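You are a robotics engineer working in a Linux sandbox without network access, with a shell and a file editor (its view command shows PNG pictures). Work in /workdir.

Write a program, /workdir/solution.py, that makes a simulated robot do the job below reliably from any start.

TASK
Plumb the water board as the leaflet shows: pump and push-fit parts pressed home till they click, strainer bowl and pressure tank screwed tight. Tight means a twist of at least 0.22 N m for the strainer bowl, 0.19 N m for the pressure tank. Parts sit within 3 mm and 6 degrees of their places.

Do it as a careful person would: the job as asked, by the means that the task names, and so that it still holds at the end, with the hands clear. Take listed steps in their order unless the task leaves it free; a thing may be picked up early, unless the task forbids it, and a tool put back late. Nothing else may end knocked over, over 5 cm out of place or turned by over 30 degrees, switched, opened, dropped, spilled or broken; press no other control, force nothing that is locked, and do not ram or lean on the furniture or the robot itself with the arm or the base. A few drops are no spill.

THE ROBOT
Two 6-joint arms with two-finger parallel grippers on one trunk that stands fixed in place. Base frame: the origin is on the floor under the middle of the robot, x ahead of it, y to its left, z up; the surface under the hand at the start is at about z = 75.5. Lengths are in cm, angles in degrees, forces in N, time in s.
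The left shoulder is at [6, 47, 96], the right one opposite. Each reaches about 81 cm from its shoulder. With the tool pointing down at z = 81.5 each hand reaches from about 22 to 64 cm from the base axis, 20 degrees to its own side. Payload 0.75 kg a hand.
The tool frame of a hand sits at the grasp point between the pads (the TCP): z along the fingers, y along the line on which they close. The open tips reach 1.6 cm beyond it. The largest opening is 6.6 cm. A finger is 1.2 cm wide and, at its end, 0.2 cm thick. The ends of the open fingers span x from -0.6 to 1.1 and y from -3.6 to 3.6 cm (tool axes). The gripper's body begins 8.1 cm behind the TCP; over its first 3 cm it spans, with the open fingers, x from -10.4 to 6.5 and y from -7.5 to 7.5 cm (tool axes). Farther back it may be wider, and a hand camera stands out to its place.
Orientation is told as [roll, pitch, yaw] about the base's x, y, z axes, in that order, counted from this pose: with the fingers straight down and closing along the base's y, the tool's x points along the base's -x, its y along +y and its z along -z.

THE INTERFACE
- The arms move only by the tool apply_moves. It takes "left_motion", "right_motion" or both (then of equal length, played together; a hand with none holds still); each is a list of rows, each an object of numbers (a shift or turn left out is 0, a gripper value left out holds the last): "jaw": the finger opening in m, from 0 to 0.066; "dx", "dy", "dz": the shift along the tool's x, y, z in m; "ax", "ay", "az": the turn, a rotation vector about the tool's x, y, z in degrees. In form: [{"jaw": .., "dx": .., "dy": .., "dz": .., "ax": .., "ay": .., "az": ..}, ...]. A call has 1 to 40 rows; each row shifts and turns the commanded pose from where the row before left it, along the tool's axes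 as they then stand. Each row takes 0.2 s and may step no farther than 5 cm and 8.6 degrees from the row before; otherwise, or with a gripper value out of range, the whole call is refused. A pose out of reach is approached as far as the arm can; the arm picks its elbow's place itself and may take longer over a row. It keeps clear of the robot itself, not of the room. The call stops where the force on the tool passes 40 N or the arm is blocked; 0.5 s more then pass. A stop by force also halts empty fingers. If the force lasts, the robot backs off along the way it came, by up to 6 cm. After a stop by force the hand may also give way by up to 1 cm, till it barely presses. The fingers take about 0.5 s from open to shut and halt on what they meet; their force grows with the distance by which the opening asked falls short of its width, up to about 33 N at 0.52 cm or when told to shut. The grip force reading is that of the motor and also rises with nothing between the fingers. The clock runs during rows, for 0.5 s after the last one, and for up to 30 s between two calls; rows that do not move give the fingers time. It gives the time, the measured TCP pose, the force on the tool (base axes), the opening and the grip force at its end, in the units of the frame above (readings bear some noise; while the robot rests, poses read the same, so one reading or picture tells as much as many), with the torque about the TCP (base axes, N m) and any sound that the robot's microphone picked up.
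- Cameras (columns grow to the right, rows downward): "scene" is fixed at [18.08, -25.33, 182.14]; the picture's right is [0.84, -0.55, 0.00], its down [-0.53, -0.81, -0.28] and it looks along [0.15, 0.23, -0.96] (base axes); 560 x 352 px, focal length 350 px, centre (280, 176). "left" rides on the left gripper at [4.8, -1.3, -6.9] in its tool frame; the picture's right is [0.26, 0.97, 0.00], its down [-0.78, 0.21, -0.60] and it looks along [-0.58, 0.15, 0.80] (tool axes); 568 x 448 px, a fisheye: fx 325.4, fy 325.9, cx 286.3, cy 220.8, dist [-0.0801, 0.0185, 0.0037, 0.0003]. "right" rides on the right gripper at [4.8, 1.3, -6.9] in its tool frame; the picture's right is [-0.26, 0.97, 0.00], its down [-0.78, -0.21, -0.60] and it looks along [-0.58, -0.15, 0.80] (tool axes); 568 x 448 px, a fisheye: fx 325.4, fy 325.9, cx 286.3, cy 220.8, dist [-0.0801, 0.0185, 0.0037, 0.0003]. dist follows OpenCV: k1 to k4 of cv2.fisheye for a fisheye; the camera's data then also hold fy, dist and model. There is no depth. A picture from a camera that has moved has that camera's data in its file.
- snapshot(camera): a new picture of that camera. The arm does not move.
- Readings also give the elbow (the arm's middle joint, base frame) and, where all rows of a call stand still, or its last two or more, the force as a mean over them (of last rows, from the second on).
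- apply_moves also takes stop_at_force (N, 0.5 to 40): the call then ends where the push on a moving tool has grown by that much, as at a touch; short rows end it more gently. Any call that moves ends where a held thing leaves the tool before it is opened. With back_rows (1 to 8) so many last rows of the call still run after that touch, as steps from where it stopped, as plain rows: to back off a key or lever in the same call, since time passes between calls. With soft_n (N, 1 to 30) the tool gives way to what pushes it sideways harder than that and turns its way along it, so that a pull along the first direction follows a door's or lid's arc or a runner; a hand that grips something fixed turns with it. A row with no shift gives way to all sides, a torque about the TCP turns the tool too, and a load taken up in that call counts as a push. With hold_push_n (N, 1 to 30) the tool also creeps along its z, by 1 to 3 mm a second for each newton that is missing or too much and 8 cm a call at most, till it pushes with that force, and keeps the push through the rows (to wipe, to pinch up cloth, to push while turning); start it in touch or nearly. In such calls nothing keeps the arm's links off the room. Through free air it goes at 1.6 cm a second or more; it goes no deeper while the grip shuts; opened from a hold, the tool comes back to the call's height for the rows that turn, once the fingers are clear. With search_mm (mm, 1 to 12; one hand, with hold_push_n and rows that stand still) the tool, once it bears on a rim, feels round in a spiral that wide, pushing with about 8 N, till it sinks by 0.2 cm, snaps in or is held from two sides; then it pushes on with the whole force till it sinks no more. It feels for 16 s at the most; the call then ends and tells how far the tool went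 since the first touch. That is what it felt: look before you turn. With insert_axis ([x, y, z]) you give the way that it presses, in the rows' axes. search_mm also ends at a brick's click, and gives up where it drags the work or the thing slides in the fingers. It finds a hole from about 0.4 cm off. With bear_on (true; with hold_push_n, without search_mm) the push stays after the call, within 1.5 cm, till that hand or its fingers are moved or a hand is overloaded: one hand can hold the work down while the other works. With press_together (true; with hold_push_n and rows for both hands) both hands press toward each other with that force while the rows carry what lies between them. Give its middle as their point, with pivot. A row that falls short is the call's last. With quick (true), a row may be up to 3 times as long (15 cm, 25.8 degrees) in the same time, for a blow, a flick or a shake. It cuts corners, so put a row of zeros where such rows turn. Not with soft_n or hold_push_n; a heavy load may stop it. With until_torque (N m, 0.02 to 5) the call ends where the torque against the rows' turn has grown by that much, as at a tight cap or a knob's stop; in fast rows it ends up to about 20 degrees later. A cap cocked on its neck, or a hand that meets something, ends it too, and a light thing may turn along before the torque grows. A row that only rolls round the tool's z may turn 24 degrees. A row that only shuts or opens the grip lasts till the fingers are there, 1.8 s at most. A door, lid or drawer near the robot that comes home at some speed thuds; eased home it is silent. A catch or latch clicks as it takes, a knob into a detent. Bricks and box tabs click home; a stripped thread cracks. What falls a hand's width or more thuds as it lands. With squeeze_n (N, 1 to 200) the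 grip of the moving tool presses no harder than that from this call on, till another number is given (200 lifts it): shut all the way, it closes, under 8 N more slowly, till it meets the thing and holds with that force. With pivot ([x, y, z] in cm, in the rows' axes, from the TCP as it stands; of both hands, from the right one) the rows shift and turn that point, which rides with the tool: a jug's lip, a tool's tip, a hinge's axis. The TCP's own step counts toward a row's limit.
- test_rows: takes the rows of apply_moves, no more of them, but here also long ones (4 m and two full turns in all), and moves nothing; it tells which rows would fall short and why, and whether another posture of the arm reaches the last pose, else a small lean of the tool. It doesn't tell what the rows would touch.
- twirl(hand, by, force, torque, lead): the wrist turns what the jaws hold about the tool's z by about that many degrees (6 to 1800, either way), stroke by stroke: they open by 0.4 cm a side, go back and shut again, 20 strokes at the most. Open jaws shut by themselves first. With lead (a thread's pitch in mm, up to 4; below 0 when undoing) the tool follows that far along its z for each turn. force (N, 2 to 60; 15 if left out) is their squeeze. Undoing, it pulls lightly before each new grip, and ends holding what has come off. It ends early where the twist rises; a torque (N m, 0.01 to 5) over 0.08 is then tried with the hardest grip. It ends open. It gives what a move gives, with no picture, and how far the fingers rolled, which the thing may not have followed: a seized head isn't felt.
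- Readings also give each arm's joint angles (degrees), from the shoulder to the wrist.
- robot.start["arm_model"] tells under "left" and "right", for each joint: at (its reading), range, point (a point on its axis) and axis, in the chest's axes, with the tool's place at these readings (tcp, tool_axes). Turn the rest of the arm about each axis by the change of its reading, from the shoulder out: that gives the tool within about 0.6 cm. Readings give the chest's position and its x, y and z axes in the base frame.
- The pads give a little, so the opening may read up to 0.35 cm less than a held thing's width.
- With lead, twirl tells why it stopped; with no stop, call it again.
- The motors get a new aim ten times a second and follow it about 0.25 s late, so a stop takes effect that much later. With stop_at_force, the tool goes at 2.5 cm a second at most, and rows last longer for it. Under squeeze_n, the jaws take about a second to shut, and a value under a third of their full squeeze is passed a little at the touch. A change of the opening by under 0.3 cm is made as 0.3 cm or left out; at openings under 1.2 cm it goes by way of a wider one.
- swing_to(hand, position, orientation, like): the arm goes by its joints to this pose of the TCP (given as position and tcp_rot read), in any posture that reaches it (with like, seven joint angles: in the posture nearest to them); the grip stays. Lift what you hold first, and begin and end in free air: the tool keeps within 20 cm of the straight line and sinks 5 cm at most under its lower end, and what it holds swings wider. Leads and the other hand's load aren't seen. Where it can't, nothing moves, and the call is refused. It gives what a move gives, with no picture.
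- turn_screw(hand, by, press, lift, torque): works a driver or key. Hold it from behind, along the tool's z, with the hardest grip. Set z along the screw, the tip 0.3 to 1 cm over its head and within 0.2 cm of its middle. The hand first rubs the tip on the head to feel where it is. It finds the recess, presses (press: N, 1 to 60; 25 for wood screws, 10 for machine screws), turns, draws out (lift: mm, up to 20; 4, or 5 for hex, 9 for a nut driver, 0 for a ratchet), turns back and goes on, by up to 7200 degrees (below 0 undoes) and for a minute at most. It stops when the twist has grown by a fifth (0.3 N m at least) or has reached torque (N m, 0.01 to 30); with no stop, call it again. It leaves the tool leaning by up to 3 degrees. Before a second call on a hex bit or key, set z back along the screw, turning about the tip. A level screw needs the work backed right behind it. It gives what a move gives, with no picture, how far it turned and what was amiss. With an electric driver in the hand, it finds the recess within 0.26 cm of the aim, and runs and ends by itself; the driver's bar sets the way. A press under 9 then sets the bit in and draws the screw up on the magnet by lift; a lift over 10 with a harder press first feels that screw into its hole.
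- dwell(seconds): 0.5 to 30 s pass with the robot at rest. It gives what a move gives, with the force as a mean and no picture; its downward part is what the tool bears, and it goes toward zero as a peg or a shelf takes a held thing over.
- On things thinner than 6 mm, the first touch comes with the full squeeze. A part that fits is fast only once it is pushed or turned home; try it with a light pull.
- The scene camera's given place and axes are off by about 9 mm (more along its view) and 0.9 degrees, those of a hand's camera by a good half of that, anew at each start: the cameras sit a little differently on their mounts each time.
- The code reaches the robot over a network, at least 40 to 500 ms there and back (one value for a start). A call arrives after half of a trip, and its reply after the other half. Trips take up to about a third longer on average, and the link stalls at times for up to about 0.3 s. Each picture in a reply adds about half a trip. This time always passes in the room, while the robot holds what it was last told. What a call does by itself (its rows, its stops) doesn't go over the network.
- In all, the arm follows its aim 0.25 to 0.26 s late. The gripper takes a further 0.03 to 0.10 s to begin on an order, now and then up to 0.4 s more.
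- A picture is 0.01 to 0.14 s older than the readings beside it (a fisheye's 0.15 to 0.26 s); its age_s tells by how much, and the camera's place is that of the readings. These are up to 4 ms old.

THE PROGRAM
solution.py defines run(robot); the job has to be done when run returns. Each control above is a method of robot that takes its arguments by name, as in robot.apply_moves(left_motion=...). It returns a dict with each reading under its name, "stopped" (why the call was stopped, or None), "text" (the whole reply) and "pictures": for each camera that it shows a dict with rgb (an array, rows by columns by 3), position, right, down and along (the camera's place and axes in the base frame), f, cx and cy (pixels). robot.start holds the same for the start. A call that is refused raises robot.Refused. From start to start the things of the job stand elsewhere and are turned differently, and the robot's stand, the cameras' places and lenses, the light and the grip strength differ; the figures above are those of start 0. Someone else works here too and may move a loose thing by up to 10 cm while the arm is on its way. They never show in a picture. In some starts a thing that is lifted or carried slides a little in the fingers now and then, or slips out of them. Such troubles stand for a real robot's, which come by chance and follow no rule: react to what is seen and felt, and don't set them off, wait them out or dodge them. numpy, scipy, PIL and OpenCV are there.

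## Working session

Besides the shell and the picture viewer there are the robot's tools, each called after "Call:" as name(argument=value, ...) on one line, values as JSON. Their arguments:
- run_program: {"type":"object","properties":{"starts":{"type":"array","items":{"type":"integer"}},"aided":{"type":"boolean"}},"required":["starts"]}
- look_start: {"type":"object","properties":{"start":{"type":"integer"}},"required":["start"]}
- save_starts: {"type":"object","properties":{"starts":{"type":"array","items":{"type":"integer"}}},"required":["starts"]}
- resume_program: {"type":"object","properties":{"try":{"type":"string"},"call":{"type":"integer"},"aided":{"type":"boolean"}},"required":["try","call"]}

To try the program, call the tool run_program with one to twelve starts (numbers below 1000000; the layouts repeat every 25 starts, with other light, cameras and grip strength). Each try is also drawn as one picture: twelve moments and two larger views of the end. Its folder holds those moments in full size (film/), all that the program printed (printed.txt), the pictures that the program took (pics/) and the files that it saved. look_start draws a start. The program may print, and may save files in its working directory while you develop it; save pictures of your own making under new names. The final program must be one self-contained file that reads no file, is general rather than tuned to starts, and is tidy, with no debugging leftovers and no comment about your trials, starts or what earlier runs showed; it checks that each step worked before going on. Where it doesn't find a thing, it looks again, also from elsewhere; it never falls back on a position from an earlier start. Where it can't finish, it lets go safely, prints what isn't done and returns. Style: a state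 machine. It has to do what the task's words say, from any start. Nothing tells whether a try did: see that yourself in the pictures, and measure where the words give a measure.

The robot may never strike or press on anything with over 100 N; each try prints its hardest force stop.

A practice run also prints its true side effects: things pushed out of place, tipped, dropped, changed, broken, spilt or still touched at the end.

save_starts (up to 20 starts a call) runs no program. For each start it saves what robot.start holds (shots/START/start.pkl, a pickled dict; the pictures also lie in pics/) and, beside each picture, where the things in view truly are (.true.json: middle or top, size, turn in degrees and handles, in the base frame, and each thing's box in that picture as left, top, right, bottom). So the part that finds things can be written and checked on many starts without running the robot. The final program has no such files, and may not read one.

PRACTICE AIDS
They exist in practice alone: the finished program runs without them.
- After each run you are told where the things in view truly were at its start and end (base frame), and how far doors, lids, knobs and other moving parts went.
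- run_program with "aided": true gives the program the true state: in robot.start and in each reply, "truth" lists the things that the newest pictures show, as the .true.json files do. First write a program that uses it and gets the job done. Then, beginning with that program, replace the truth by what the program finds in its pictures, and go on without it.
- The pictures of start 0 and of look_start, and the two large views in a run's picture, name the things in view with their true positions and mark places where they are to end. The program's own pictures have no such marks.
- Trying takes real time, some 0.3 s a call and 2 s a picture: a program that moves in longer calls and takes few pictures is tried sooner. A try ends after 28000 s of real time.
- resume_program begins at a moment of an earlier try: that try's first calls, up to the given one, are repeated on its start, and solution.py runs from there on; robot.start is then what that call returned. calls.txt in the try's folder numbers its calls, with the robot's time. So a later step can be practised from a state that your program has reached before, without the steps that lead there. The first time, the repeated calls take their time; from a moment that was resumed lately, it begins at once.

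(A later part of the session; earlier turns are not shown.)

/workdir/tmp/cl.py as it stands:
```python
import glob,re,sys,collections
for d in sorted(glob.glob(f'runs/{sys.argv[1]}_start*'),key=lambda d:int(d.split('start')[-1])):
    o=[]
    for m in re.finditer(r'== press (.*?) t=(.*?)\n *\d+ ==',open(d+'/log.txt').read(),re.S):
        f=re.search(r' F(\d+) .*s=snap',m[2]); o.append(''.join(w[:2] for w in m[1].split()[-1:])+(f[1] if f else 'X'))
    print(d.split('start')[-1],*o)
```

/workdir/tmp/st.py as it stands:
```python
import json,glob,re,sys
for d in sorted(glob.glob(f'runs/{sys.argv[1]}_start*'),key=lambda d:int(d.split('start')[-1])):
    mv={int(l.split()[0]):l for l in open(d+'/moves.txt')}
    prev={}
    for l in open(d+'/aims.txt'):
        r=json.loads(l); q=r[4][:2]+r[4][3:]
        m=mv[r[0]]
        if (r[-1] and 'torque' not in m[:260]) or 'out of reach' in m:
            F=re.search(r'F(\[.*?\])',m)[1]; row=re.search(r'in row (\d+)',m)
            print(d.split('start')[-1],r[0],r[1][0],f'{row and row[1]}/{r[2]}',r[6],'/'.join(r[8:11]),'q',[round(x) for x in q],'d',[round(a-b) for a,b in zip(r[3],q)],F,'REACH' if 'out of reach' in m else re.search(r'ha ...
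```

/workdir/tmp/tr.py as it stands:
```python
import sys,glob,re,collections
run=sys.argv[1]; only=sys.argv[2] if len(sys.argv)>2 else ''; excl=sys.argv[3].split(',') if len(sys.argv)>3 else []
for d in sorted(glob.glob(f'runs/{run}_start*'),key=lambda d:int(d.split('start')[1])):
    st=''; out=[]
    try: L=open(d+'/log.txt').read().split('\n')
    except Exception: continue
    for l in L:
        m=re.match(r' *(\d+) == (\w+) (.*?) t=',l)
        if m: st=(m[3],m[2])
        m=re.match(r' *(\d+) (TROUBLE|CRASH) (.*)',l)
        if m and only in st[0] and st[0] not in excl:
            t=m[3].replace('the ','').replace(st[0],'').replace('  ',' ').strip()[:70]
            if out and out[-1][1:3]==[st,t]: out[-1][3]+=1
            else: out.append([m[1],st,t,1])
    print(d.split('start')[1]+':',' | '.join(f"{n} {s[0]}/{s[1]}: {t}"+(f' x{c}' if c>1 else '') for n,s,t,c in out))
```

Call:
run_program(starts=[10,12,13,14,15,16,17,18,19,20,21,22], aided=true)

```text
start 10: the program ran to its end; ended at 1456 s after 704 calls; force stops 0; side effects: none; picture: runs/041_start10/film.png
truly, at the start (base frame, cm): sealing ring middle [43.5, 41.2, 77.2], turned -92.0 degrees; strainer screen middle [76.9, 31.7, 76.0], turned 59.0 degrees; water pump middle [34.8, -31.5, 77.2], turned -77.0 degrees; strainer bowl middle [36.6, 44.9, 78.6], turned -92.0 degrees; long link pipe middle [37.7, -12.8, 76.6], turned 130.0 degrees; short link pipe middle [65.5, -32.2, 76.8], turned -38.0 degrees; pressure tank middle [64.0, -14.5, 77.2], turned -43.0 degrees; pressure gauge middle [65.8, 26.8, 76.4], turned -23.0 degrees; blanking stop middle [31.7, 27.8, 74.9], turned -18.0 degrees; riser pipe middle [51.3, 35.3, 77.5], turned -92.0 degrees; riser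 pipe middle [51.6, 45.7, 77.5], turned -92.0 degrees; riser pipe middle [51.5, 40.5, 77.5], turned -92.0 degrees; blue-handled stop valve middle [58.8, 40.3, 79.0], turned -92.0 degrees; red-handled stop valve middle [58.7, 35.1, 79.0], turned -92.0 degrees; green-handled stop valve middle [59.0, 45.5, 79.0], turned -92.0 degrees; parts board middle [48.0, 40.6, 75.9], turned -92.0 degrees
truly, at the end (base frame, cm): sealing ring middle [41.0, 20.9, 78.0], turned -108.0 degrees; strainer screen middle [41.0, 21.0, 80.2], turned 164.0 degrees; water pump middle [43.5, 1.7, 78.7], turned -90.0 degrees; strainer bowl middle [41.0, 21.0, 80.6], turned 179.0 degrees; long link pipe middle [39.0, 10.5, 80.5], turned -90.0 degrees; short link pipe middle [51.7, 6.0, 80.5], turned -90.0 degrees; pressure tank middle [55.5, -6.5, 85.3], turned -76.0 degrees; pressure gauge middle [55.5, 0.8, 80.3], turned -65.0 degrees; blanking stop middle [55.5, -12.8, 79.6], turned 38.0 degrees; riser pipe middle [55.5, 22.0, 81.0], turned -103.0 degrees; riser pipe middle [55.5, 16.8, 81.0], turned -131.0 degrees; riser pipe middle [55.5, 11.6, 81.0], turned 163.0 degrees; blue-handled stop valve middle [54.8, 22.0, 85.2], turned -88.0 degrees; red-handled stop valve middle [54.8, 16.8, 85.2], turned -89.0 degrees; green-handled stop valve middle [54.8, 11.6, 85.2], turned -88.0 degrees; parts board middle [48.0, 40.6, 75.9], turned -92.0 degrees

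start 12: the program ran to its end; ended at 1307 s after 725 calls; force stops 0; side effects: none; picture: runs/041_start12/film.png
truly, at the start (base frame, cm): sealing ring middle [42.8, 34.2, 77.2], turned -86.0 degrees; strainer screen middle [54.2, 50.9, 76.0], turned -127.0 degrees; water pump middle [31.1, -33.1, 77.2], turned -88.0 degrees; strainer bowl middle [35.5, 37.2, 78.6], turned -86.0 degrees; long link pipe middle [43.5, -32.5, 77.0], turned -90.0 degrees; short link pipe middle [60.0, -12.1, 75.0], turned 167.0 degrees; pressure tank middle [56.0, -27.7, 79.0], turned -153.0 degrees; pressure gauge middle [29.8, 8.4, 76.4], turned 127.0 degrees; blanking stop middle [56.9, 20.6, 74.9], turned 111.0 degrees; riser pipe middle [51.1, 29.1, 77.5], turned -86.0 degrees; riser pipe middle [50.4, 39.4, 77.5], turned -86.0 degrees; riser pipe middle [50.8, 34.3, 77.5], turned -86.0 degrees; blue-handled stop valve middle [58.1, 34.8, 79.0], turned -86.0 degrees; red-handled stop valve middle [58.5, 29.6, 79.0], turned -86.0 degrees; green-handled stop valve middle [57.8, 39.9, 79.0], turned -86.0 degrees; parts board middle [47.3, 34.0, 75.9], turned -86.0 degrees
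truly, at the end (base frame, cm): sealing ring middle [36.0, 16.1, 78.0], turned -121.0 degrees; strainer screen middle [35.9, 16.0, 80.2], turned -175.0 degrees; water pump middle [38.5, -3.3, 78.7], turned -90.0 degrees; strainer bowl middle [36.0, 16.0, 80.6], turned -168.0 degrees; long link pipe middle [34.0, 5.5, 80.5], turned 90.0 degrees; short link pipe middle [46.8, 1.0, 80.5], turned 90.0 degrees; pressure tank middle [50.5, -11.5, 85.3], turned -95.0 degrees; pressure gauge middle [50.5, -4.2, 80.3], turned 15.0 degrees; blanking stop middle [50.5, -17.8, 79.6], turned 65.0 degrees; riser pipe middle [50.5, 17.0, 81.0], turned -90.0 degrees; riser pipe middle [50.5, 11.8, 81.0], turned -110.0 degrees; riser pipe middle [50.5, 6.6, 81.0], turned -43.0 degrees; blue-handled stop valve middle [49.8, 17.0, 85.2], turned -89.0 degrees; red-handled stop valve middle [49.8, 11.8, 85.2], turned -89.0 degrees; green-handled stop valve middle [49.8, 6.6, 85.2], turned -89.0 degrees; parts board middle [47.2, 34.0, 75.9], turned -86.0 degrees

start 13: the program ran to its end; ended at 1928 s after 1044 calls; force stops 0; side effects: none; picture: runs/041_start13/film.png
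truly, at the start (base frame, cm): sealing ring middle [43.0, 38.0, 77.2], turned -90.0 degrees; strainer screen middle [31.1, 16.7, 76.0], turned -34.0 degrees; water pump middle [33.8, -27.4, 77.2], turned 125.0 degrees; strainer bowl middle [36.0, 41.5, 78.6], turned -90.0 degrees; long link pipe middle [52.0, -33.5, 77.0], turned -77.0 degrees; short link pipe middle [62.7, -11.2, 76.6], turned 19.0 degrees; pressure tank middle [71.6, -32.7, 76.8], turned 7.0 degrees; pressure gauge middle [42.2, 52.3, 76.4], turned 134.0 degrees; blanking stop middle [71.1, 37.3, 74.9], turned 67.0 degrees; riser pipe middle [51.0, 32.3, 77.5], turned -90.0 degrees; riser pipe middle [51.0, 42.7, 77.5], turned -90.0 degrees; riser pipe middle [51.0, 37.5, 77.5], turned -90.0 degrees; blue-handled stop valve middle [58.3, 37.5, 79.0], turned -90.0 degrees; red-handled stop valve middle [58.3, 32.3, 79.0], turned -90.0 degrees; green-handled stop valve middle [58.3, 42.7, 79.0], turned -90.0 degrees; parts board middle [47.5, 37.5, 75.9], turned -90.0 degrees
truly, at the end (base frame, cm): sealing ring middle [41.0, 21.1, 78.0], turned -118.0 degrees; strainer screen middle [41.0, 21.0, 80.2], turned -39.0 degrees; water pump middle [43.5, 1.7, 78.7], turned -90.0 degrees; strainer bowl middle [41.0, 21.0, 80.6], turned -174.0 degrees; long link pipe middle [39.0, 10.5, 80.5], turned -90.0 degrees; short link pipe middle [51.7, 6.0, 80.5], turned 90.0 degrees; pressure tank middle [55.5, -6.5, 85.3], turned -70.0 degrees; pressure gauge middle [55.5, 0.8, 80.3], turned 102.0 degrees; blanking stop middle [55.5, -12.8, 79.6], turned 15.0 degrees; riser pipe middle [55.5, 22.0, 81.0], turned -100.0 degrees; riser pipe middle [55.5, 16.8, 81.0], turned -116.0 degrees; riser pipe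 middle [55.5, 11.6, 81.0], turned -118.0 degrees; blue-handled stop valve middle [54.8, 22.0, 85.2], turned -90.0 degrees; red-handled stop valve middle [54.8, 16.8, 85.2], turned -89.0 degrees; green-handled stop valve middle [54.8, 11.6, 85.2], turned -90.0 degrees; parts board middle [47.5, 37.5, 75.9], turned -90.0 degrees

start 14: the program ran to its end; ended at 1260 s after 802 calls; force stops 2, the hardest at 40 N; side effects: none; picture: runs/041_start14/film.png
truly, at the start (base frame, cm): sealing ring middle [41.9, 36.3, 77.2], turned -88.0 degrees; strainer screen middle [31.5, 17.8, 76.0], turned -6.0 degrees; water pump middle [35.2, -34.1, 77.2], turned 146.0 degrees; strainer bowl middle [34.7, 39.5, 78.6], turned -88.0 degrees; long link pipe middle [52.9, -30.8, 77.0], turned -83.0 degrees; short link pipe middle [68.1, 10.4, 75.0], turned 171.0 degrees; pressure tank middle [72.4, -32.9, 76.8], turned -7.0 degrees; pressure gauge middle [31.6, 26.0, 76.4], turned -55.0 degrees; blanking stop middle [71.5, 31.5, 74.9], turned -119.0 degrees; riser pipe middle [50.1, 30.9, 77.5], turned -88.0 degrees; riser pipe middle [49.7, 41.2, 77.5], turned -88.0 degrees; riser pipe middle [49.9, 36.1, 77.5], turned -88.0 degrees; blue-handled stop valve middle [57.2, 36.3, 79.0], turned -88.0 degrees; red-handled stop valve middle [57.4, 31.1, 79.0], turned -88.0 degrees; green-handled stop valve middle [57.0, 41.5, 79.0], turned -88.0 degrees; parts board middle [46.4, 35.9, 75.9], turned -88.0 degrees
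truly, at the end (base frame, cm): sealing ring middle [41.0, 21.0, 78.0], turned -143.0 degrees; strainer screen middle [41.0, 21.0, 80.2], turned 9.0 degrees; water pump middle [43.5, 1.7, 78.7], turned -90.0 degrees; strainer bowl middle [41.0, 21.0, 80.6], turned -162.0 degrees; long link pipe middle [39.0, 10.5, 80.5], turned -90.0 degrees; short link pipe middle [51.7, 6.0, 80.5], turned 90.0 degrees; pressure tank middle [55.5, -6.5, 85.3], turned -11.0 degrees; pressure gauge middle [55.5, 0.8, 80.3], turned 178.0 degrees; blanking stop middle [55.5, -12.8, 79.6], turned 159.0 degrees; riser pipe middle [55.5, 22.0, 81.0], turned -85.0 degrees; riser pipe middle [55.5, 16.8, 81.0], turned -115.0 degrees; riser pipe middle [55.5, 11.6, 81.0], turned -110.0 degrees; blue-handled stop valve middle [54.8, 22.0, 85.2], turned -89.0 degrees; red-handled stop valve middle [54.8, 16.8, 85.2], turned -88.0 degrees; green-handled stop valve middle [54.8, 11.6, 85.2], turned -89.0 degrees; parts board middle [46.4, 35.9, 75.9], turned -88.0 degrees

start 15: the program ran to its end; ended at 1599 s after 839 calls; force stops 0; side effects: none; picture: runs/041_start15/film.png
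truly, at the start (base frame, cm): sealing ring middle [43.6, 33.2, 77.2], turned -88.0 degrees; strainer screen middle [30.3, -13.9, 76.0], turned -129.0 degrees; water pump middle [35.6, -36.1, 77.2], turned -83.0 degrees; strainer bowl middle [36.5, 36.5, 78.6], turned -88.0 degrees; long link pipe middle [50.4, -39.1, 77.0], turned -72.0 degrees; short link pipe middle [66.6, -18.8, 75.0], turned -115.0 degrees; pressure tank middle [71.1, -38.6, 76.8], turned -7.0 degrees; pressure gauge middle [65.7, 15.4, 76.4], turned -69.0 degrees; blanking stop middle [76.0, 42.0, 74.9], turned 165.0 degrees; riser pipe middle [51.8, 27.7, 77.5], turned -88.0 degrees; riser pipe middle [51.5, 38.1, 77.5], turned -88.0 degrees; riser pipe middle [51.6, 32.9, 77.5], turned -88.0 degrees; blue-handled stop valve middle [59.0, 33.1, 79.0], turned -88.0 degrees; red-handled stop valve middle [59.1, 27.9, 79.0], turned -88.0 degrees; green-handled stop valve middle [58.8, 38.3, 79.0], turned -88.0 degrees; parts board middle [48.1, 32.8, 75.9], turned -88.0 degrees
truly, at the end (base frame, cm): sealing ring middle [40.9, 16.0, 78.0], turned -144.0 degrees; strainer screen middle [41.0, 16.1, 80.2], turned -30.0 degrees; water pump middle [43.5, -3.3, 78.7], turned -90.0 degrees; strainer bowl middle [41.0, 16.0, 80.6], turned -163.0 degrees; long link pipe middle [39.0, 5.5, 80.5], turned 90.0 degrees; short link pipe middle [51.7, 1.0, 80.5], turned -90.0 degrees; pressure tank middle [55.5, -11.5, 85.3], turned -150.0 degrees; pressure gauge middle [55.5, -4.2, 80.3], turned -88.0 degrees; blanking stop middle [55.5, -17.8, 79.6], turned 23.0 degrees; riser pipe middle [55.5, 17.0, 81.0], turned -87.0 degrees; riser pipe middle [55.5, 11.8, 81.0], turned 175.0 degrees; riser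 pipe middle [55.5, 6.6, 81.0], turned -35.0 degrees; blue-handled stop valve middle [54.8, 17.0, 85.2], turned -89.0 degrees; red-handled stop valve middle [54.8, 11.8, 85.2], turned -89.0 degrees; green-handled stop valve middle [54.8, 6.6, 85.2], turned -89.0 degrees; parts board middle [48.1, 32.8, 75.9], turned -88.0 degrees

start 16: the program ran to its end; ended at 1456 s after 930 calls; force stops 1, the hardest at 40 N; side effects: none; picture: runs/041_start16/film.png
truly, at the start (base frame, cm): sealing ring middle [49.1, 37.8, 77.2], turned -93.0 degrees; strainer screen middle [32.8, 37.6, 76.0], turned 178.0 degrees; water pump middle [38.7, -31.5, 77.2], turned -83.0 degrees; strainer bowl middle [42.3, 41.6, 78.6], turned -93.0 degrees; long link pipe middle [67.7, -12.4, 75.0], turned 93.0 degrees; short link pipe middle [59.7, -31.6, 77.0], turned -84.0 degrees; pressure tank middle [71.7, -40.1, 76.8], turned -29.0 degrees; pressure gauge middle [31.9, 12.1, 76.4], turned -28.0 degrees; blanking stop middle [37.1, 24.0, 74.9], turned 11.0 degrees; riser pipe middle [56.8, 31.6, 77.5], turned -93.0 degrees; riser pipe middle [57.3, 42.0, 77.5], turned -93.0 degrees; riser pipe middle [57.1, 36.8, 77.5], turned -93.0 degrees; blue-handled stop valve middle [64.4, 36.5, 79.0], turned -93.0 degrees; red-handled stop valve middle [64.1, 31.3, 79.0], turned -93.0 degrees; green-handled stop valve middle [64.7, 41.7, 79.0], turned -93.0 degrees; parts board middle [53.6, 37.0, 75.9], turned -93.0 degrees
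truly, at the end (base frame, cm): sealing ring middle [40.9, 16.1, 78.0], turned -122.0 degrees; strainer screen middle [41.0, 16.0, 80.2], turned 156.0 degrees; water pump middle [43.5, -3.3, 78.7], turned -90.0 degrees; strainer bowl middle [41.0, 16.0, 80.6], turned 169.0 degrees; long link pipe middle [39.0, 5.5, 80.5], turned 90.0 degrees; short link pipe middle [51.7, 1.0, 80.5], turned -90.0 degrees; pressure tank middle [55.5, -11.5, 85.3], turned -46.0 degrees; pressure gauge middle [55.5, -4.2, 80.3], turned -63.0 degrees; blanking stop middle [55.5, -17.8, 79.6], turned 25.0 degrees; riser pipe middle [55.5, 17.0, 81.0], turned -113.0 degrees; riser pipe middle [55.5, 11.8, 81.0], turned -122.0 degrees; riser pipe middle [55.5, 6.6, 81.0], turned -50.0 degrees; blue-handled stop valve middle [54.8, 17.0, 85.2], turned -89.0 degrees; red-handled stop valve middle [54.8, 11.8, 85.2], turned -87.0 degrees; green-handled stop valve middle [54.8, 6.6, 85.2], turned -90.0 degrees; parts board middle [53.6, 37.0, 75.9], turned -93.0 degrees

start 17: the program ran to its end; ended at 1720 s after 961 calls; force stops 1, the hardest at 40 N; side effects: none; picture: runs/041_start17/film.png
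truly, at the start (base frame, cm): sealing ring middle [45.2, 32.5, 77.2], turned -92.0 degrees; strainer screen middle [69.0, 12.7, 76.0], turned 162.0 degrees; water pump middle [40.7, -36.7, 77.2], turned -94.0 degrees; strainer bowl middle [38.3, 36.2, 78.6], turned -92.0 degrees; long link pipe middle [40.1, -21.6, 75.0], turned -31.0 degrees; short link pipe middle [70.8, -16.0, 75.0], turned 9.0 degrees; pressure tank middle [77.6, -34.3, 76.8], turned 15.0 degrees; pressure gauge middle [51.1, 45.3, 76.4], turned 164.0 degrees; blanking stop middle [36.8, 14.1, 74.9], turned -69.0 degrees; riser pipe middle [53.0, 26.5, 77.5], turned -92.0 degrees; riser pipe middle [53.3, 36.9, 77.5], turned -92.0 degrees; riser pipe middle [53.2, 31.7, 77.5], turned -92.0 degrees; blue-handled stop valve middle [60.5, 31.5, 79.0], turned -92.0 degrees; red-handled stop valve middle [60.4, 26.3, 79.0], turned -92.0 degrees; green-handled stop valve middle [60.7, 36.7, 79.0], turned -92.0 degrees; parts board middle [49.7, 31.8, 75.9], turned -92.0 degrees
truly, at the end (base frame, cm): sealing ring middle [46.0, 16.0, 78.0], turned -145.0 degrees; strainer screen middle [46.0, 16.0, 80.2], turned 100.0 degrees; water pump middle [48.5, -3.3, 78.7], turned -90.0 degrees; strainer bowl middle [46.0, 16.0, 80.6], turned -164.0 degrees; long link pipe middle [44.0, 5.5, 80.5], turned 90.0 degrees; short link pipe middle [56.7, 1.0, 80.5], turned 90.0 degrees; pressure tank middle [60.5, -11.5, 85.3], turned 129.0 degrees; pressure gauge middle [50.8, 9.1, 77.9], turned -167.0 degrees; blanking stop middle [60.5, -17.8, 79.6], turned -73.0 degrees; riser pipe middle [60.5, 17.0, 81.0], turned -104.0 degrees; riser pipe middle [60.5, 11.8, 81.0], turned -56.0 degrees; riser pipe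 middle [60.5, 6.6, 81.0], turned -51.0 degrees; blue-handled stop valve middle [59.8, 17.0, 85.2], turned -89.0 degrees; red-handled stop valve middle [59.8, 11.8, 85.2], turned -89.0 degrees; green-handled stop valve middle [59.8, 6.6, 85.2], turned -88.0 degrees; parts board middle [49.7, 31.9, 75.9], turned -92.0 degrees

start 18: the program ran to its end; ended at 1527 s after 894 calls; force stops 1, the hardest at 40 N; side effects: none; picture: runs/041_start18/film.png
truly, at the start (base frame, cm): sealing ring middle [42.4, 18.4, 77.2], turned -88.0 degrees; strainer screen middle [59.6, 30.5, 76.0], turned 145.0 degrees; water pump middle [35.5, -44.5, 77.2], turned -83.0 degrees; strainer bowl middle [35.3, 21.7, 78.6], turned -88.0 degrees; long link pipe middle [47.7, -47.7, 77.0], turned -94.0 degrees; short link pipe middle [69.0, -42.9, 75.0], turned 32.0 degrees; pressure tank middle [72.6, -25.9, 76.8], turned 175.0 degrees; pressure gauge middle [41.9, 33.3, 76.4], turned -71.0 degrees; blanking stop middle [70.8, 17.1, 74.9], turned 68.0 degrees; riser pipe middle [50.6, 13.0, 77.5], turned -88.0 degrees; riser pipe middle [50.2, 23.4, 77.5], turned -88.0 degrees; riser pipe middle [50.4, 18.2, 77.5], turned -88.0 degrees; blue-handled stop valve middle [57.8, 18.5, 79.0], turned -88.0 degrees; red-handled stop valve middle [58.0, 13.3, 79.0], turned -88.0 degrees; green-handled stop valve middle [57.6, 23.7, 79.0], turned -88.0 degrees; parts board middle [46.9, 18.1, 75.9], turned -88.0 degrees
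truly, at the end (base frame, cm): sealing ring middle [41.0, 1.0, 78.0], turned 97.0 degrees; strainer screen middle [41.0, 1.0, 80.2], turned 106.0 degrees; water pump middle [43.5, -18.3, 78.7], turned -90.0 degrees; strainer bowl middle [41.0, 1.0, 80.6], turned -130.0 degrees; long link pipe middle [39.0, -9.5, 80.5], turned -90.0 degrees; short link pipe middle [51.7, -14.0, 80.5], turned -90.0 degrees; pressure tank middle [55.5, -26.5, 85.3], turned 23.0 degrees; pressure gauge middle [55.5, -19.2, 80.3], turned -71.0 degrees; blanking stop middle [55.5, -32.8, 79.6], turned -1.0 degrees; riser pipe middle [55.5, 2.0, 81.0], turned -40.0 degrees; riser pipe middle [55.5, -3.2, 81.0], turned -55.0 degrees; riser pipe middle [55.5, -8.4, 81.0], turned -119.0 degrees; blue-handled stop valve middle [54.8, 2.0, 85.2], turned -92.0 degrees; red-handled stop valve middle [54.8, -3.2, 85.2], turned -92.0 degrees; green-handled stop valve middle [54.8, -8.4, 85.2], turned -93.0 degrees; parts board middle [53.6, -48.1, 75.1], turned -94.0 degrees

start 19: the program ran to its end; ended at 1387 s after 817 calls; force stops 0; side effects: none; picture: runs/041_start19/film.png
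truly, at the start (base frame, cm): sealing ring middle [44.4, 37.1, 77.2], turned -91.0 degrees; strainer screen middle [57.9, 54.6, 76.0], turned 132.0 degrees; water pump middle [42.4, -31.8, 77.2], turned 95.0 degrees; strainer bowl middle [37.5, 40.7, 78.6], turned -91.0 degrees; long link pipe middle [54.4, -30.2, 77.0], turned -88.0 degrees; short link pipe middle [58.2, -15.8, 76.6], turned 117.0 degrees; pressure tank middle [74.7, -31.9, 77.1], turned -60.0 degrees; pressure gauge middle [29.3, 12.9, 76.4], turned -43.0 degrees; blanking stop middle [29.2, 29.4, 74.9], turned -43.0 degrees; riser pipe middle [52.2, 31.2, 77.5], turned -91.0 degrees; riser pipe middle [52.5, 41.6, 77.5], turned -91.0 degrees; riser pipe middle [52.4, 36.4, 77.5], turned -91.0 degrees; blue-handled stop valve middle [59.7, 36.2, 79.0], turned -91.0 degrees; red-handled stop valve middle [59.6, 31.0, 79.0], turned -91.0 degrees; green-handled stop valve middle [59.8, 41.4, 79.0], turned -91.0 degrees; parts board middle [48.9, 36.5, 75.9], turned -91.0 degrees
truly, at the end (base frame, cm): sealing ring middle [41.1, 21.1, 78.0], turned -137.0 degrees; water pump middle [43.5, 1.7, 78.7], turned -90.0 degrees; long link pipe middle [39.0, 10.5, 80.5], turned -90.0 degrees; short link pipe middle [51.7, 6.0, 80.5], turned 90.0 degrees; pressure tank middle [55.5, -6.5, 85.3], turned -79.0 degrees; pressure gauge middle [55.5, 0.8, 80.3], turned 152.0 degrees; blanking stop middle [55.5, -12.8, 79.6], turned 37.0 degrees; riser pipe middle [55.5, 22.0, 81.0], turned -92.0 degrees; riser pipe middle [55.5, 16.8, 81.0], turned -109.0 degrees; riser pipe middle [55.5, 11.6, 81.0], turned -114.0 degrees; blue-handled stop valve middle [54.8, 22.0, 85.2], turned -91.0 degrees; red-handled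 stop valve middle [54.8, 16.8, 85.2], turned -89.0 degrees; green-handled stop valve middle [54.8, 11.6, 85.2], turned -88.0 degrees; parts board middle [48.9, 36.5, 75.9], turned -91.0 degrees; parts board middle [60.4, -30.0, 75.1], turned -88.0 degrees

start 20: the program ran to its end; ended at 1451 s after 743 calls; force stops 0; side effects: none; picture: runs/041_start20/film.png
truly, at the start (base frame, cm): sealing ring middle [43.0, 38.0, 77.2], turned -90.0 degrees; strainer screen middle [40.8, 53.7, 76.0], turned -140.0 degrees; water pump middle [37.0, -27.9, 77.2], turned -68.0 degrees; strainer bowl middle [36.0, 41.5, 78.6], turned -90.0 degrees; long link pipe middle [51.9, -32.8, 77.0], turned -78.0 degrees; short link pipe middle [66.1, -11.4, 75.0], turned 152.0 degrees; pressure tank middle [72.0, -35.2, 76.8], turned 1.0 degrees; pressure gauge middle [60.6, 50.4, 76.4], turned 171.0 degrees; blanking stop middle [31.4, 15.5, 74.9], turned -16.0 degrees; riser pipe middle [51.0, 32.3, 77.5], turned -90.0 degrees; riser pipe middle [51.0, 42.7, 77.5], turned -90.0 degrees; riser pipe middle [51.0, 37.5, 77.5], turned -90.0 degrees; blue-handled stop valve middle [58.3, 37.5, 79.0], turned -90.0 degrees; red-handled stop valve middle [58.3, 32.3, 79.0], turned -90.0 degrees; green-handled stop valve middle [58.3, 42.7, 79.0], turned -90.0 degrees; parts board middle [47.5, 37.5, 75.9], turned -90.0 degrees
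truly, at the end (base frame, cm): sealing ring middle [41.0, 21.0, 78.0], turned -139.0 degrees; strainer screen middle [41.0, 21.0, 80.2], turned 171.0 degrees; water pump middle [43.5, 1.7, 78.7], turned -90.0 degrees; strainer bowl middle [41.0, 21.0, 80.6], turned -165.0 degrees; long link pipe middle [39.0, 10.5, 80.5], turned -90.0 degrees; short link pipe middle [51.8, 6.0, 80.5], turned -90.0 degrees; pressure tank middle [55.5, -6.5, 85.3], turned -44.0 degrees; pressure gauge middle [55.5, 0.8, 80.3], turned 170.0 degrees; blanking stop middle [55.5, -12.8, 79.6], turned 39.0 degrees; riser pipe middle [55.5, 22.0, 81.0], turned -100.0 degrees; riser pipe middle [55.5, 16.8, 81.0], turned -110.0 degrees; riser pipe middle [55.5, 11.6, 81.0], turned -21.0 degrees; blue-handled stop valve middle [54.8, 22.0, 85.2], turned -89.0 degrees; red-handled stop valve middle [54.8, 16.8, 85.2], turned -88.0 degrees; green-handled stop valve middle [54.8, 11.6, 85.2], turned -89.0 degrees; parts board middle [47.5, 37.5, 75.9], turned -90.0 degrees

start 21: the program ran to its end; ended at 1510 s after 846 calls; force stops 0; side effects: none; picture: runs/041_start21/film.png
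truly, at the start (base frame, cm): sealing ring middle [41.4, 17.8, 77.2], turned -85.0 degrees; strainer screen middle [70.8, -19.1, 76.0], turned 80.0 degrees; water pump middle [36.5, -48.3, 77.2], turned -90.0 degrees; strainer bowl middle [34.2, 20.7, 78.6], turned -85.0 degrees; long link pipe middle [51.0, -51.8, 77.0], turned -80.0 degrees; short link pipe middle [59.3, -45.8, 77.0], turned -80.0 degrees; pressure tank middle [71.1, -36.4, 76.8], turned 151.0 degrees; pressure gauge middle [68.1, 6.9, 76.4], turned -28.0 degrees; blanking stop middle [60.8, 31.7, 74.9], turned 49.0 degrees; riser pipe middle [49.9, 12.8, 77.5], turned -85.0 degrees; riser pipe middle [49.0, 23.2, 77.5], turned -85.0 degrees; riser pipe middle [49.4, 18.0, 77.5], turned -85.0 degrees; blue-handled stop valve middle [56.8, 18.6, 79.0], turned -85.0 degrees; red-handled stop valve middle [57.2, 13.4, 79.0], turned -85.0 degrees; green-handled stop valve middle [56.3, 23.8, 79.0], turned -85.0 degrees; parts board middle [45.9, 17.7, 75.9], turned -85.0 degrees
truly, at the end (base frame, cm): sealing ring middle [41.0, 1.1, 78.0], turned 150.0 degrees; strainer screen middle [41.0, 1.0, 80.2], turned 60.0 degrees; water pump middle [43.5, -18.3, 78.7], turned -90.0 degrees; strainer bowl middle [41.0, 1.0, 80.6], turned -139.0 degrees; long link pipe middle [39.0, -9.5, 80.5], turned 90.0 degrees; short link pipe middle [51.8, -14.0, 80.5], turned -90.0 degrees; pressure tank middle [55.5, -26.5, 85.3], turned 96.0 degrees; pressure gauge middle [55.5, -19.2, 80.3], turned -163.0 degrees; blanking stop middle [55.5, -32.8, 79.6], turned 35.0 degrees; riser pipe middle [55.5, 2.0, 81.0], turned -134.0 degrees; riser pipe middle [55.5, -3.2, 81.0], turned -171.0 degrees; riser pipe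 middle [55.5, -8.4, 81.0], turned -146.0 degrees; blue-handled stop valve middle [54.8, 2.0, 85.2], turned -89.0 degrees; red-handled stop valve middle [54.8, -3.2, 85.2], turned -93.0 degrees; green-handled stop valve middle [54.8, -8.4, 85.2], turned -87.0 degrees; parts board middle [56.8, -50.7, 75.1], turned -81.0 degrees

start 22: the program ran to its end; ended at 1608 s after 869 calls; force stops 1, the hardest at 40 N; side effects: none; picture: runs/041_start22/film.png
truly, at the start (base frame, cm): sealing ring middle [43.0, 38.0, 77.2], turned -90.0 degrees; strainer screen middle [64.3, 21.9, 76.0], turned -146.0 degrees; water pump middle [35.4, -31.7, 77.2], turned 174.0 degrees; strainer bowl middle [36.0, 41.5, 78.6], turned -90.0 degrees; long link pipe middle [35.9, -17.1, 75.0], turned -28.0 degrees; short link pipe middle [64.9, -15.1, 75.0], turned 26.0 degrees; pressure tank middle [67.2, -29.8, 76.8], turned -5.0 degrees; pressure gauge middle [39.1, 54.2, 76.4], turned -74.0 degrees; blanking stop middle [62.8, 16.1, 74.9], turned -39.0 degrees; riser pipe middle [51.0, 32.3, 77.5], turned -90.0 degrees; riser pipe middle [51.0, 42.7, 77.5], turned -90.0 degrees; riser pipe middle [51.0, 37.5, 77.5], turned -90.0 degrees; blue-handled stop valve middle [58.3, 37.5, 79.0], turned -90.0 degrees; red-handled stop valve middle [58.3, 32.3, 79.0], turned -90.0 degrees; green-handled stop valve middle [58.3, 42.7, 79.0], turned -90.0 degrees; parts board middle [47.5, 37.5, 75.9], turned -90.0 degrees
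truly, at the end (base frame, cm): sealing ring middle [41.0, 20.9, 78.0], turned -143.0 degrees; strainer screen middle [41.0, 21.0, 80.2], turned 122.0 degrees; water pump middle [43.5, 1.7, 78.7], turned -90.0 degrees; strainer bowl middle [41.0, 21.0, 80.6], turned 180.0 degrees; long link pipe middle [39.0, 10.5, 80.5], turned 90.0 degrees; short link pipe middle [51.7, 6.0, 80.5], turned -90.0 degrees; pressure tank middle [55.5, -6.5, 85.3], turned -158.0 degrees; pressure gauge middle [55.5, 0.8, 80.3], turned -56.0 degrees; blanking stop middle [55.5, -12.8, 79.6], turned -35.0 degrees; riser pipe middle [55.5, 22.0, 81.0], turned -103.0 degrees; riser pipe middle [55.5, 16.8, 81.0], turned -112.0 degrees; riser pipe middle [55.5, 11.6, 81.0], turned -106.0 degrees; blue-handled stop valve middle [54.8, 22.0, 85.2], turned -89.0 degrees; red-handled stop valve middle [54.8, 16.8, 85.2], turned -89.0 degrees; green-handled stop valve middle [54.8, 11.6, 85.2], turned -90.0 degrees; parts board middle [47.5, 37.5, 75.9], turned -90.0 degrees
```

```bash
cd /workdir; python3 tmp/tr.py 041 | cut -c1-900; grep -a -l CRASH runs/041_*/log.txt; grep -a SKIP runs/041_*/log.txt | cut -c1-200; python3 tmp/cl.py 041; python3 tmp/st.py 041 | cut -c1-160
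```

```text
10: 
12: 
13: 491 tank/screw: something is in way of right arm | 581 gauge/pick: is not in its place | 787 gauge/dip: does not go in
14: 
15: 492 stop/pick: fingers missed | 513 stop/pick: is not in its place x2
16: 676 gauge/dip: does not go in
17: 44 pump/pick: is not in its place | 90 pump/dip: something is in way of right arm | 93 pump/lift: right arm stopped in row 9 (right hand): arm was blocked; commanded po | 122 pump/dip: right arm stopped in row 6 (right hand): force on tool passed its limi | 647 gauge/set_down: left arm stopped in row 1 (left hand): held thing left tool; commanded | 713 gauge/pick: fingers met something at
18: 
19: 
20: 204 short link/hand_over: right arm stopped in row 5 (right hand): held thing left tool; command
21: 545 gauge/pick: left arm fell short | 641 green riser/align: seat is out of reach as is held
22: 338 tank/pick: fingers met something at | 545 gauge/pick: is not in its place | 573 gauge/hand_over: is not in its place x2 | 607 gauge/set_down: right arm stopped in row 1 (right hand): force on tool passed its limi
runs/041_start17/log.txt: 745 SKIP gauge [([50.8, 9.1, 77.9], 0, -167.0)] 
10 pu28 li16 li16 st22 ga16 ri22 ri22 ri22 va16 va16 va22
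12 pu27 li16 li22 st22 ga16 ri16 ri16 ri16 va16 va16 va16
13 pu28 li22 li28 st22 ga22 ri22 ri22 ri9 va16 va16 va16
14 pu22 li16 li22 st28 ga27 ri16 ri22 ri16 va16 va16 va16
15 pu28 li16 li22 st9 ga16 ri16 ri22 ri22 va16 va16 va16
16 pu6 li16 li28 st16 ga6 ri22 ri9 ri22 va9 va22 va16
17 pu16 li16 li22 st16 ri16 ri16 ri22 va16 va16 va16
18 pu16 li16 li16 st16 ga22 ri16 ri16 ri22 va9 va16 va22
19 pu28 li22 li16 st9 ga16 ri22 ri22 ri22 va16 va16 va22
20 pu22 li16 li22 st22 ga16 ri16 ri16 ri16 va16 va16 va16
21 pu22 li16 li16 st16 ga16 ri16 ri22 ri16 va16 va16 va9
22 pu22 li16 li16 st16 ga16 ri9 ri16 ri22 va16 va9 va16
12 215 l None/2  grip/let_go/done q [46, 27, 100, 0, 53, -117] d [0, 0, 0, 0, 0, -5] [-2.1, 2.0, 0.7] REACH
14 587 l 4/4 gauge bear/press/step q [38, 57, 53, 28, 41, 131] d [0, 5, 3, -1, 1, 2] [16.1, -12.6, 1.0] the force on the too
14 589 l 11/11 gauge bear/press/step q [39, 59, 49, 21, 45, 139] d [0, 5, 3, -1, 1, 0] [9.4, -6.9, 2.7] the force on the too
16 706 r 4/4 gauge bear/press/step q [50, 52, 61, -43, 42, 69] d [0, 5, 2, 3, 1, 2] [-7.9, -11.9, -1.4] the force on the too
17 93 r 9/9 pump move/line/lift q [43, 48, 64, 10, 53, -53] d [0, -8, -2, 0, 0, 0] [5.9, 5.6, -1.7] the arm was blocked;
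17 122 r 6/8 pump move/line/hover q [44, 48, 70, 8, 39, -54] d [1, -8, 3, -3, -4, 2] [-11.2, -10.1, -1.5] the force on the too
17 647 l 1/6 gauge move/go/travel q [46, 46, 62, -20, 56, 52] d [-3, -6, 8, 11, -10, -36] [9.6, -9.9, 1.3] the held thing left 
18 887 l 4/4 blue valve bear/press/step q [40, 47, 60, 11, 36, -21] d [0, 4, 2, 0, 2, 0] [-8.1, 6.9, -0.3] the force on the too
20 204 r 5/12 short link move/go/travel q [35, 39, 71, 9, 37, 70] d [13, -30, 21, 24, 11, 8] [-7.4, -5.1, -1.1] the held thing left 
21 233 l None/2  grip/let_go/done q [52, 56, 44, 2, 80, -129] d [0, 0, 0, 0, 0, -4] [-0.7, 1.8, -1.7] REACH
21 545 l None/2  move/nudge/creep q [27, 70, 40, 59, 25, -72] d [0, 1, -3, -2, 1, 2] [-8.9, 3.6, 5.7] REACH
22 206 l None/2  grip/let_go/done q [37, 28, 98, -1, 55, -126] d [0, 0, 0, 0, 0, -6] [3.6, -3.5, 0.2] REACH
22 607 r 1/2  grip/let_go/lay q [62, 52, 73, -47, 79, 126] d [0, 0, 0, 0, -1, 0] [2.2, 9.3, 1.3] the force on the too
```

View /workdir/runs/041_start19/film.png

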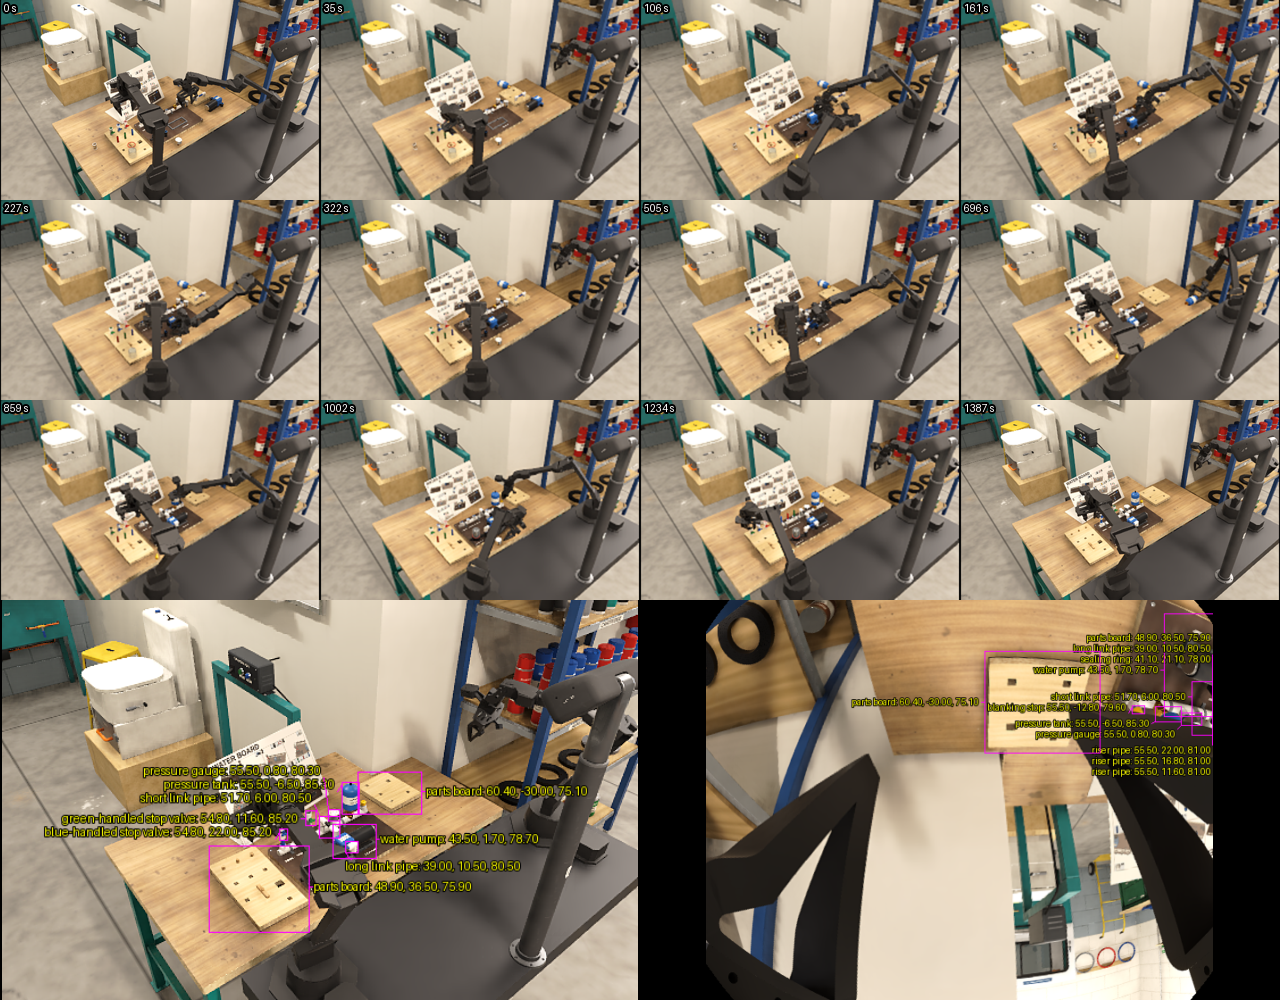

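```bash
cd /workdir && python3 tmp/w.py 041 17 600 748 'anchor|creep|sink|settle' | cut -c1-140
```

```text
603 gripped miss=[.19 .19 .04 .10 -.02 -.11] width=4.00 wanted=4.20 lean=20.00 tilt=20.08 q=41.5,46.4,71.2,-3.9,41.4,.7
603 == lift gauge
604 == inspect gauge
605 spot .78 n=40 ste=-1.3,-1.7,-.1,.0,.1,-.1 pic=144 err=[.15 -.35 -.22] tilt 2.6/0
605 way lay 25.30 lean=17.64 w=4.00
605 == set_down gauge
610 laid miss=[.04 -.07 .27 .03 .01 -.20] F-14,13,5
612 == again gauge
612 == pick gauge
612 take left h(0, 0, 3.8) d4.2 u0 r0 at=[51.09 8.69 78.30] tilt=.00
614 spot .91 n=52 ste=-.2,-.1,.1,-.1,.2,-.0 pic=145 err=[.08 -.17 -.09] tilt .2/0
616 spot .87 n=51 ste=-.2,-.1,.1,.0,-.1,-.1 pic=146 err=[.09 -.27 -.21] tilt .4/0
624 gripped miss=[.08 .02 .10 -.05 .07 -.09] width=4.04 wanted=4.20 lean=20.00 tilt=20.41 q=36.1,50.8,62.5,16.1,55.5,-64.4
624 == lift gauge
625 == inspect gauge
626 spot .67 n=45 ste=-.4,.7,-.3,.0,-.1,-.1 pic=147 err=[.13 -.32 -.20] tilt 1.0/0
626 way lay 25.36 lean=19.58 w=4.04
626 == set_down gauge
633 laid miss=[-.24 -.42 .16 .22 -.12 -.17] F-0,0,7
635 == again gauge
635 == pick gauge
635 take left h(0, 0, 3.8) d4.2 u0 r0 at=[51.09 8.69 78.30] tilt=.00
637 spot .85 n=47 ste=-.1,-.3,-.1,.2,-.1,-.1 pic=148 err=[.08 -.30 -.17] tilt .3/0
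639 spot .82 n=49 ste=-.0,.0,-.6,.0,.0,-.0 pic=149 err=[.12 -.26 -.20] tilt .3/0
644 gripped miss=[.07 .12 .03 -.01 -.03 .02] width=4.08 wanted=4.20 lean=20.00 tilt=20.24 q=46.1,49.9,64.1,-21.6,51.6,54.9
644 == lift gauge
645 == inspect gauge
646 spot .28 n=21 ste=.1,6.2,-.3,.8,-.1,-.5 pic=150 err=[1.28 -.37 3.50] tilt 5.5/0
646 spot .30 n=21 ste=-.2,23.1,-1.1,-.3,.0,-1.1 pic=151 err=[.88 -.27 2.72] tilt 22.4/0
646 way lay 25.35 lean=19.88 w=4.20
646 == set_down gauge
647 TROUBLE left arm stopped in row 1 (left hand): held thing left tool; commanded pose is now measured one
647 == recover gauge
654 == locate gauge
664 located [51.50 8.52 78.30]
664 == pick gauge
664 take left h(0, 0, 3.8) d4.2 u0 r0 at=[51.50 8.52 78.30] tilt=.17
666 spot .98 n=50 ste=.0,.1,-.2,.1,.1,-.1 pic=152 err=[.17 -.29 -.16] tilt .1/0
668 spot .93 n=48 ste=-.1,.1,-9.2,-.2,-.1,-.2 pic=153 err=[-.02 -.39 -.32] tilt .2/0
674 gripped miss=[.22 .02 -.02 -.08 .04 .03] width=4.08 wanted=4.20 lean=20.00 tilt=20.23 q=36.1,50.2,64.3,15.2,52.5,121.0
674 == lift gauge
675 == inspect gauge
676 spot .85 n=44 ste=1.9,.2,-.1,-.1,.2,-.1 pic=154 err=[-.09 -.34 -.35] tilt 1.6/2
676 way lay 26.12 lean=21.69 w=4.08
676 == set_down gauge
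682 laid miss=[-.08 .17 .43 .02 -.00 -.37] F-1,0,4
684 == again gauge
684 == pick gauge
684 take left h(0, 0, 3.8) d4.2 u0 r0 at=[51.09 8.69 78.30] tilt=.00
686 spot .94 n=49 ste=.0,-.0,-.0,.0,.2,-.1 pic=155 err=[.10 -.27 -.11] tilt .0/0
688 spot .86 n=44 ste=.0,-.1,5.9,.0,-.2,-.1 pic=156 err=[.12 -.45 -.21] tilt .2/0
694 gripped miss=[-.08 .05 -.08 -.01 .07 -.11] width=4.04 wanted=4.20 lean=20.00 tilt=20.12 q=44.6,46.1,72.4,-15.7,42.8,-149.1
694 == lift gauge
695 == inspect gauge
696 spot .63 n=32 ste=-1.6,-3.4,.4,-.1,-.1,-.4 pic=157 err=[.13 -.45 -.50] tilt 3.8/1
696 way lay 26.22 lean=16.35 w=4.04
696 == set_down gauge
702 laid miss=[.01 .10 -.05 -.02 .03 -.43] F-8,6,2
704 == again gauge
704 == pick gauge
704 take left h(0, 0, 3.8) d4.2 u0 r0 at=[51.09 8.69 78.30] tilt=.00
706 spot .99 n=51 ste=.0,-.1,-.2,.2,.3,-.2 pic=158 err=[.14 -.35 -.24] tilt .1/0
708 spot .92 n=47 ste=.1,.0,-1.1,.0,-.1,-.4 pic=159 err=[.17 -.45 -.64] tilt .1/0
713 TROUBLE fingers met something at gauge
713 == recover gauge
716 == locate gauge
726 located [51.20 8.94 78.30]
726 == pick gauge
726 take left h(0, 0, 3.8) d4.2 u0 r0 at=[51.20 8.94 78.30] tilt=.17
728 spot .79 n=44 ste=-.0,.1,.0,.0,.1,-.2 pic=160 err=[.14 -.27 -.29] tilt .2/0
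730 spot .82 n=48 ste=.6,.4,-.0,.2,.2,-.2 pic=161 err=[.32 -.07 -.49] tilt .6/0
736 gripped miss=[.12 .17 .19 .05 .05 -.02] width=4.04 wanted=4.20 lean=20.00 tilt=19.90 q=47.4,58.4,47.9,-24.6,70.2,84.2
736 == lift gauge
737 == inspect gauge
738 spot .75 n=40 ste=.8,-2.6,-2.1,-.1,-.0,.2 pic=162 err=[.08 -.21 -.18] tilt 3.0/0
738 way lay 25.53 lean=17.21 w=4.04
738 == set_down gauge
743 laid miss=[.26 -.10 -.07 .03 .02 -.21] F-12,12,4
745 == again gauge
745 SKIP gauge [([50.8, 9.1, 77.9], 0, -167.0)]
748 == choose gauge
748 == pick green riser
748 take left h(0, 0, 4.6) d1.18 u0 r0 at=[53.38 31.46 79.09] tilt=.04
```

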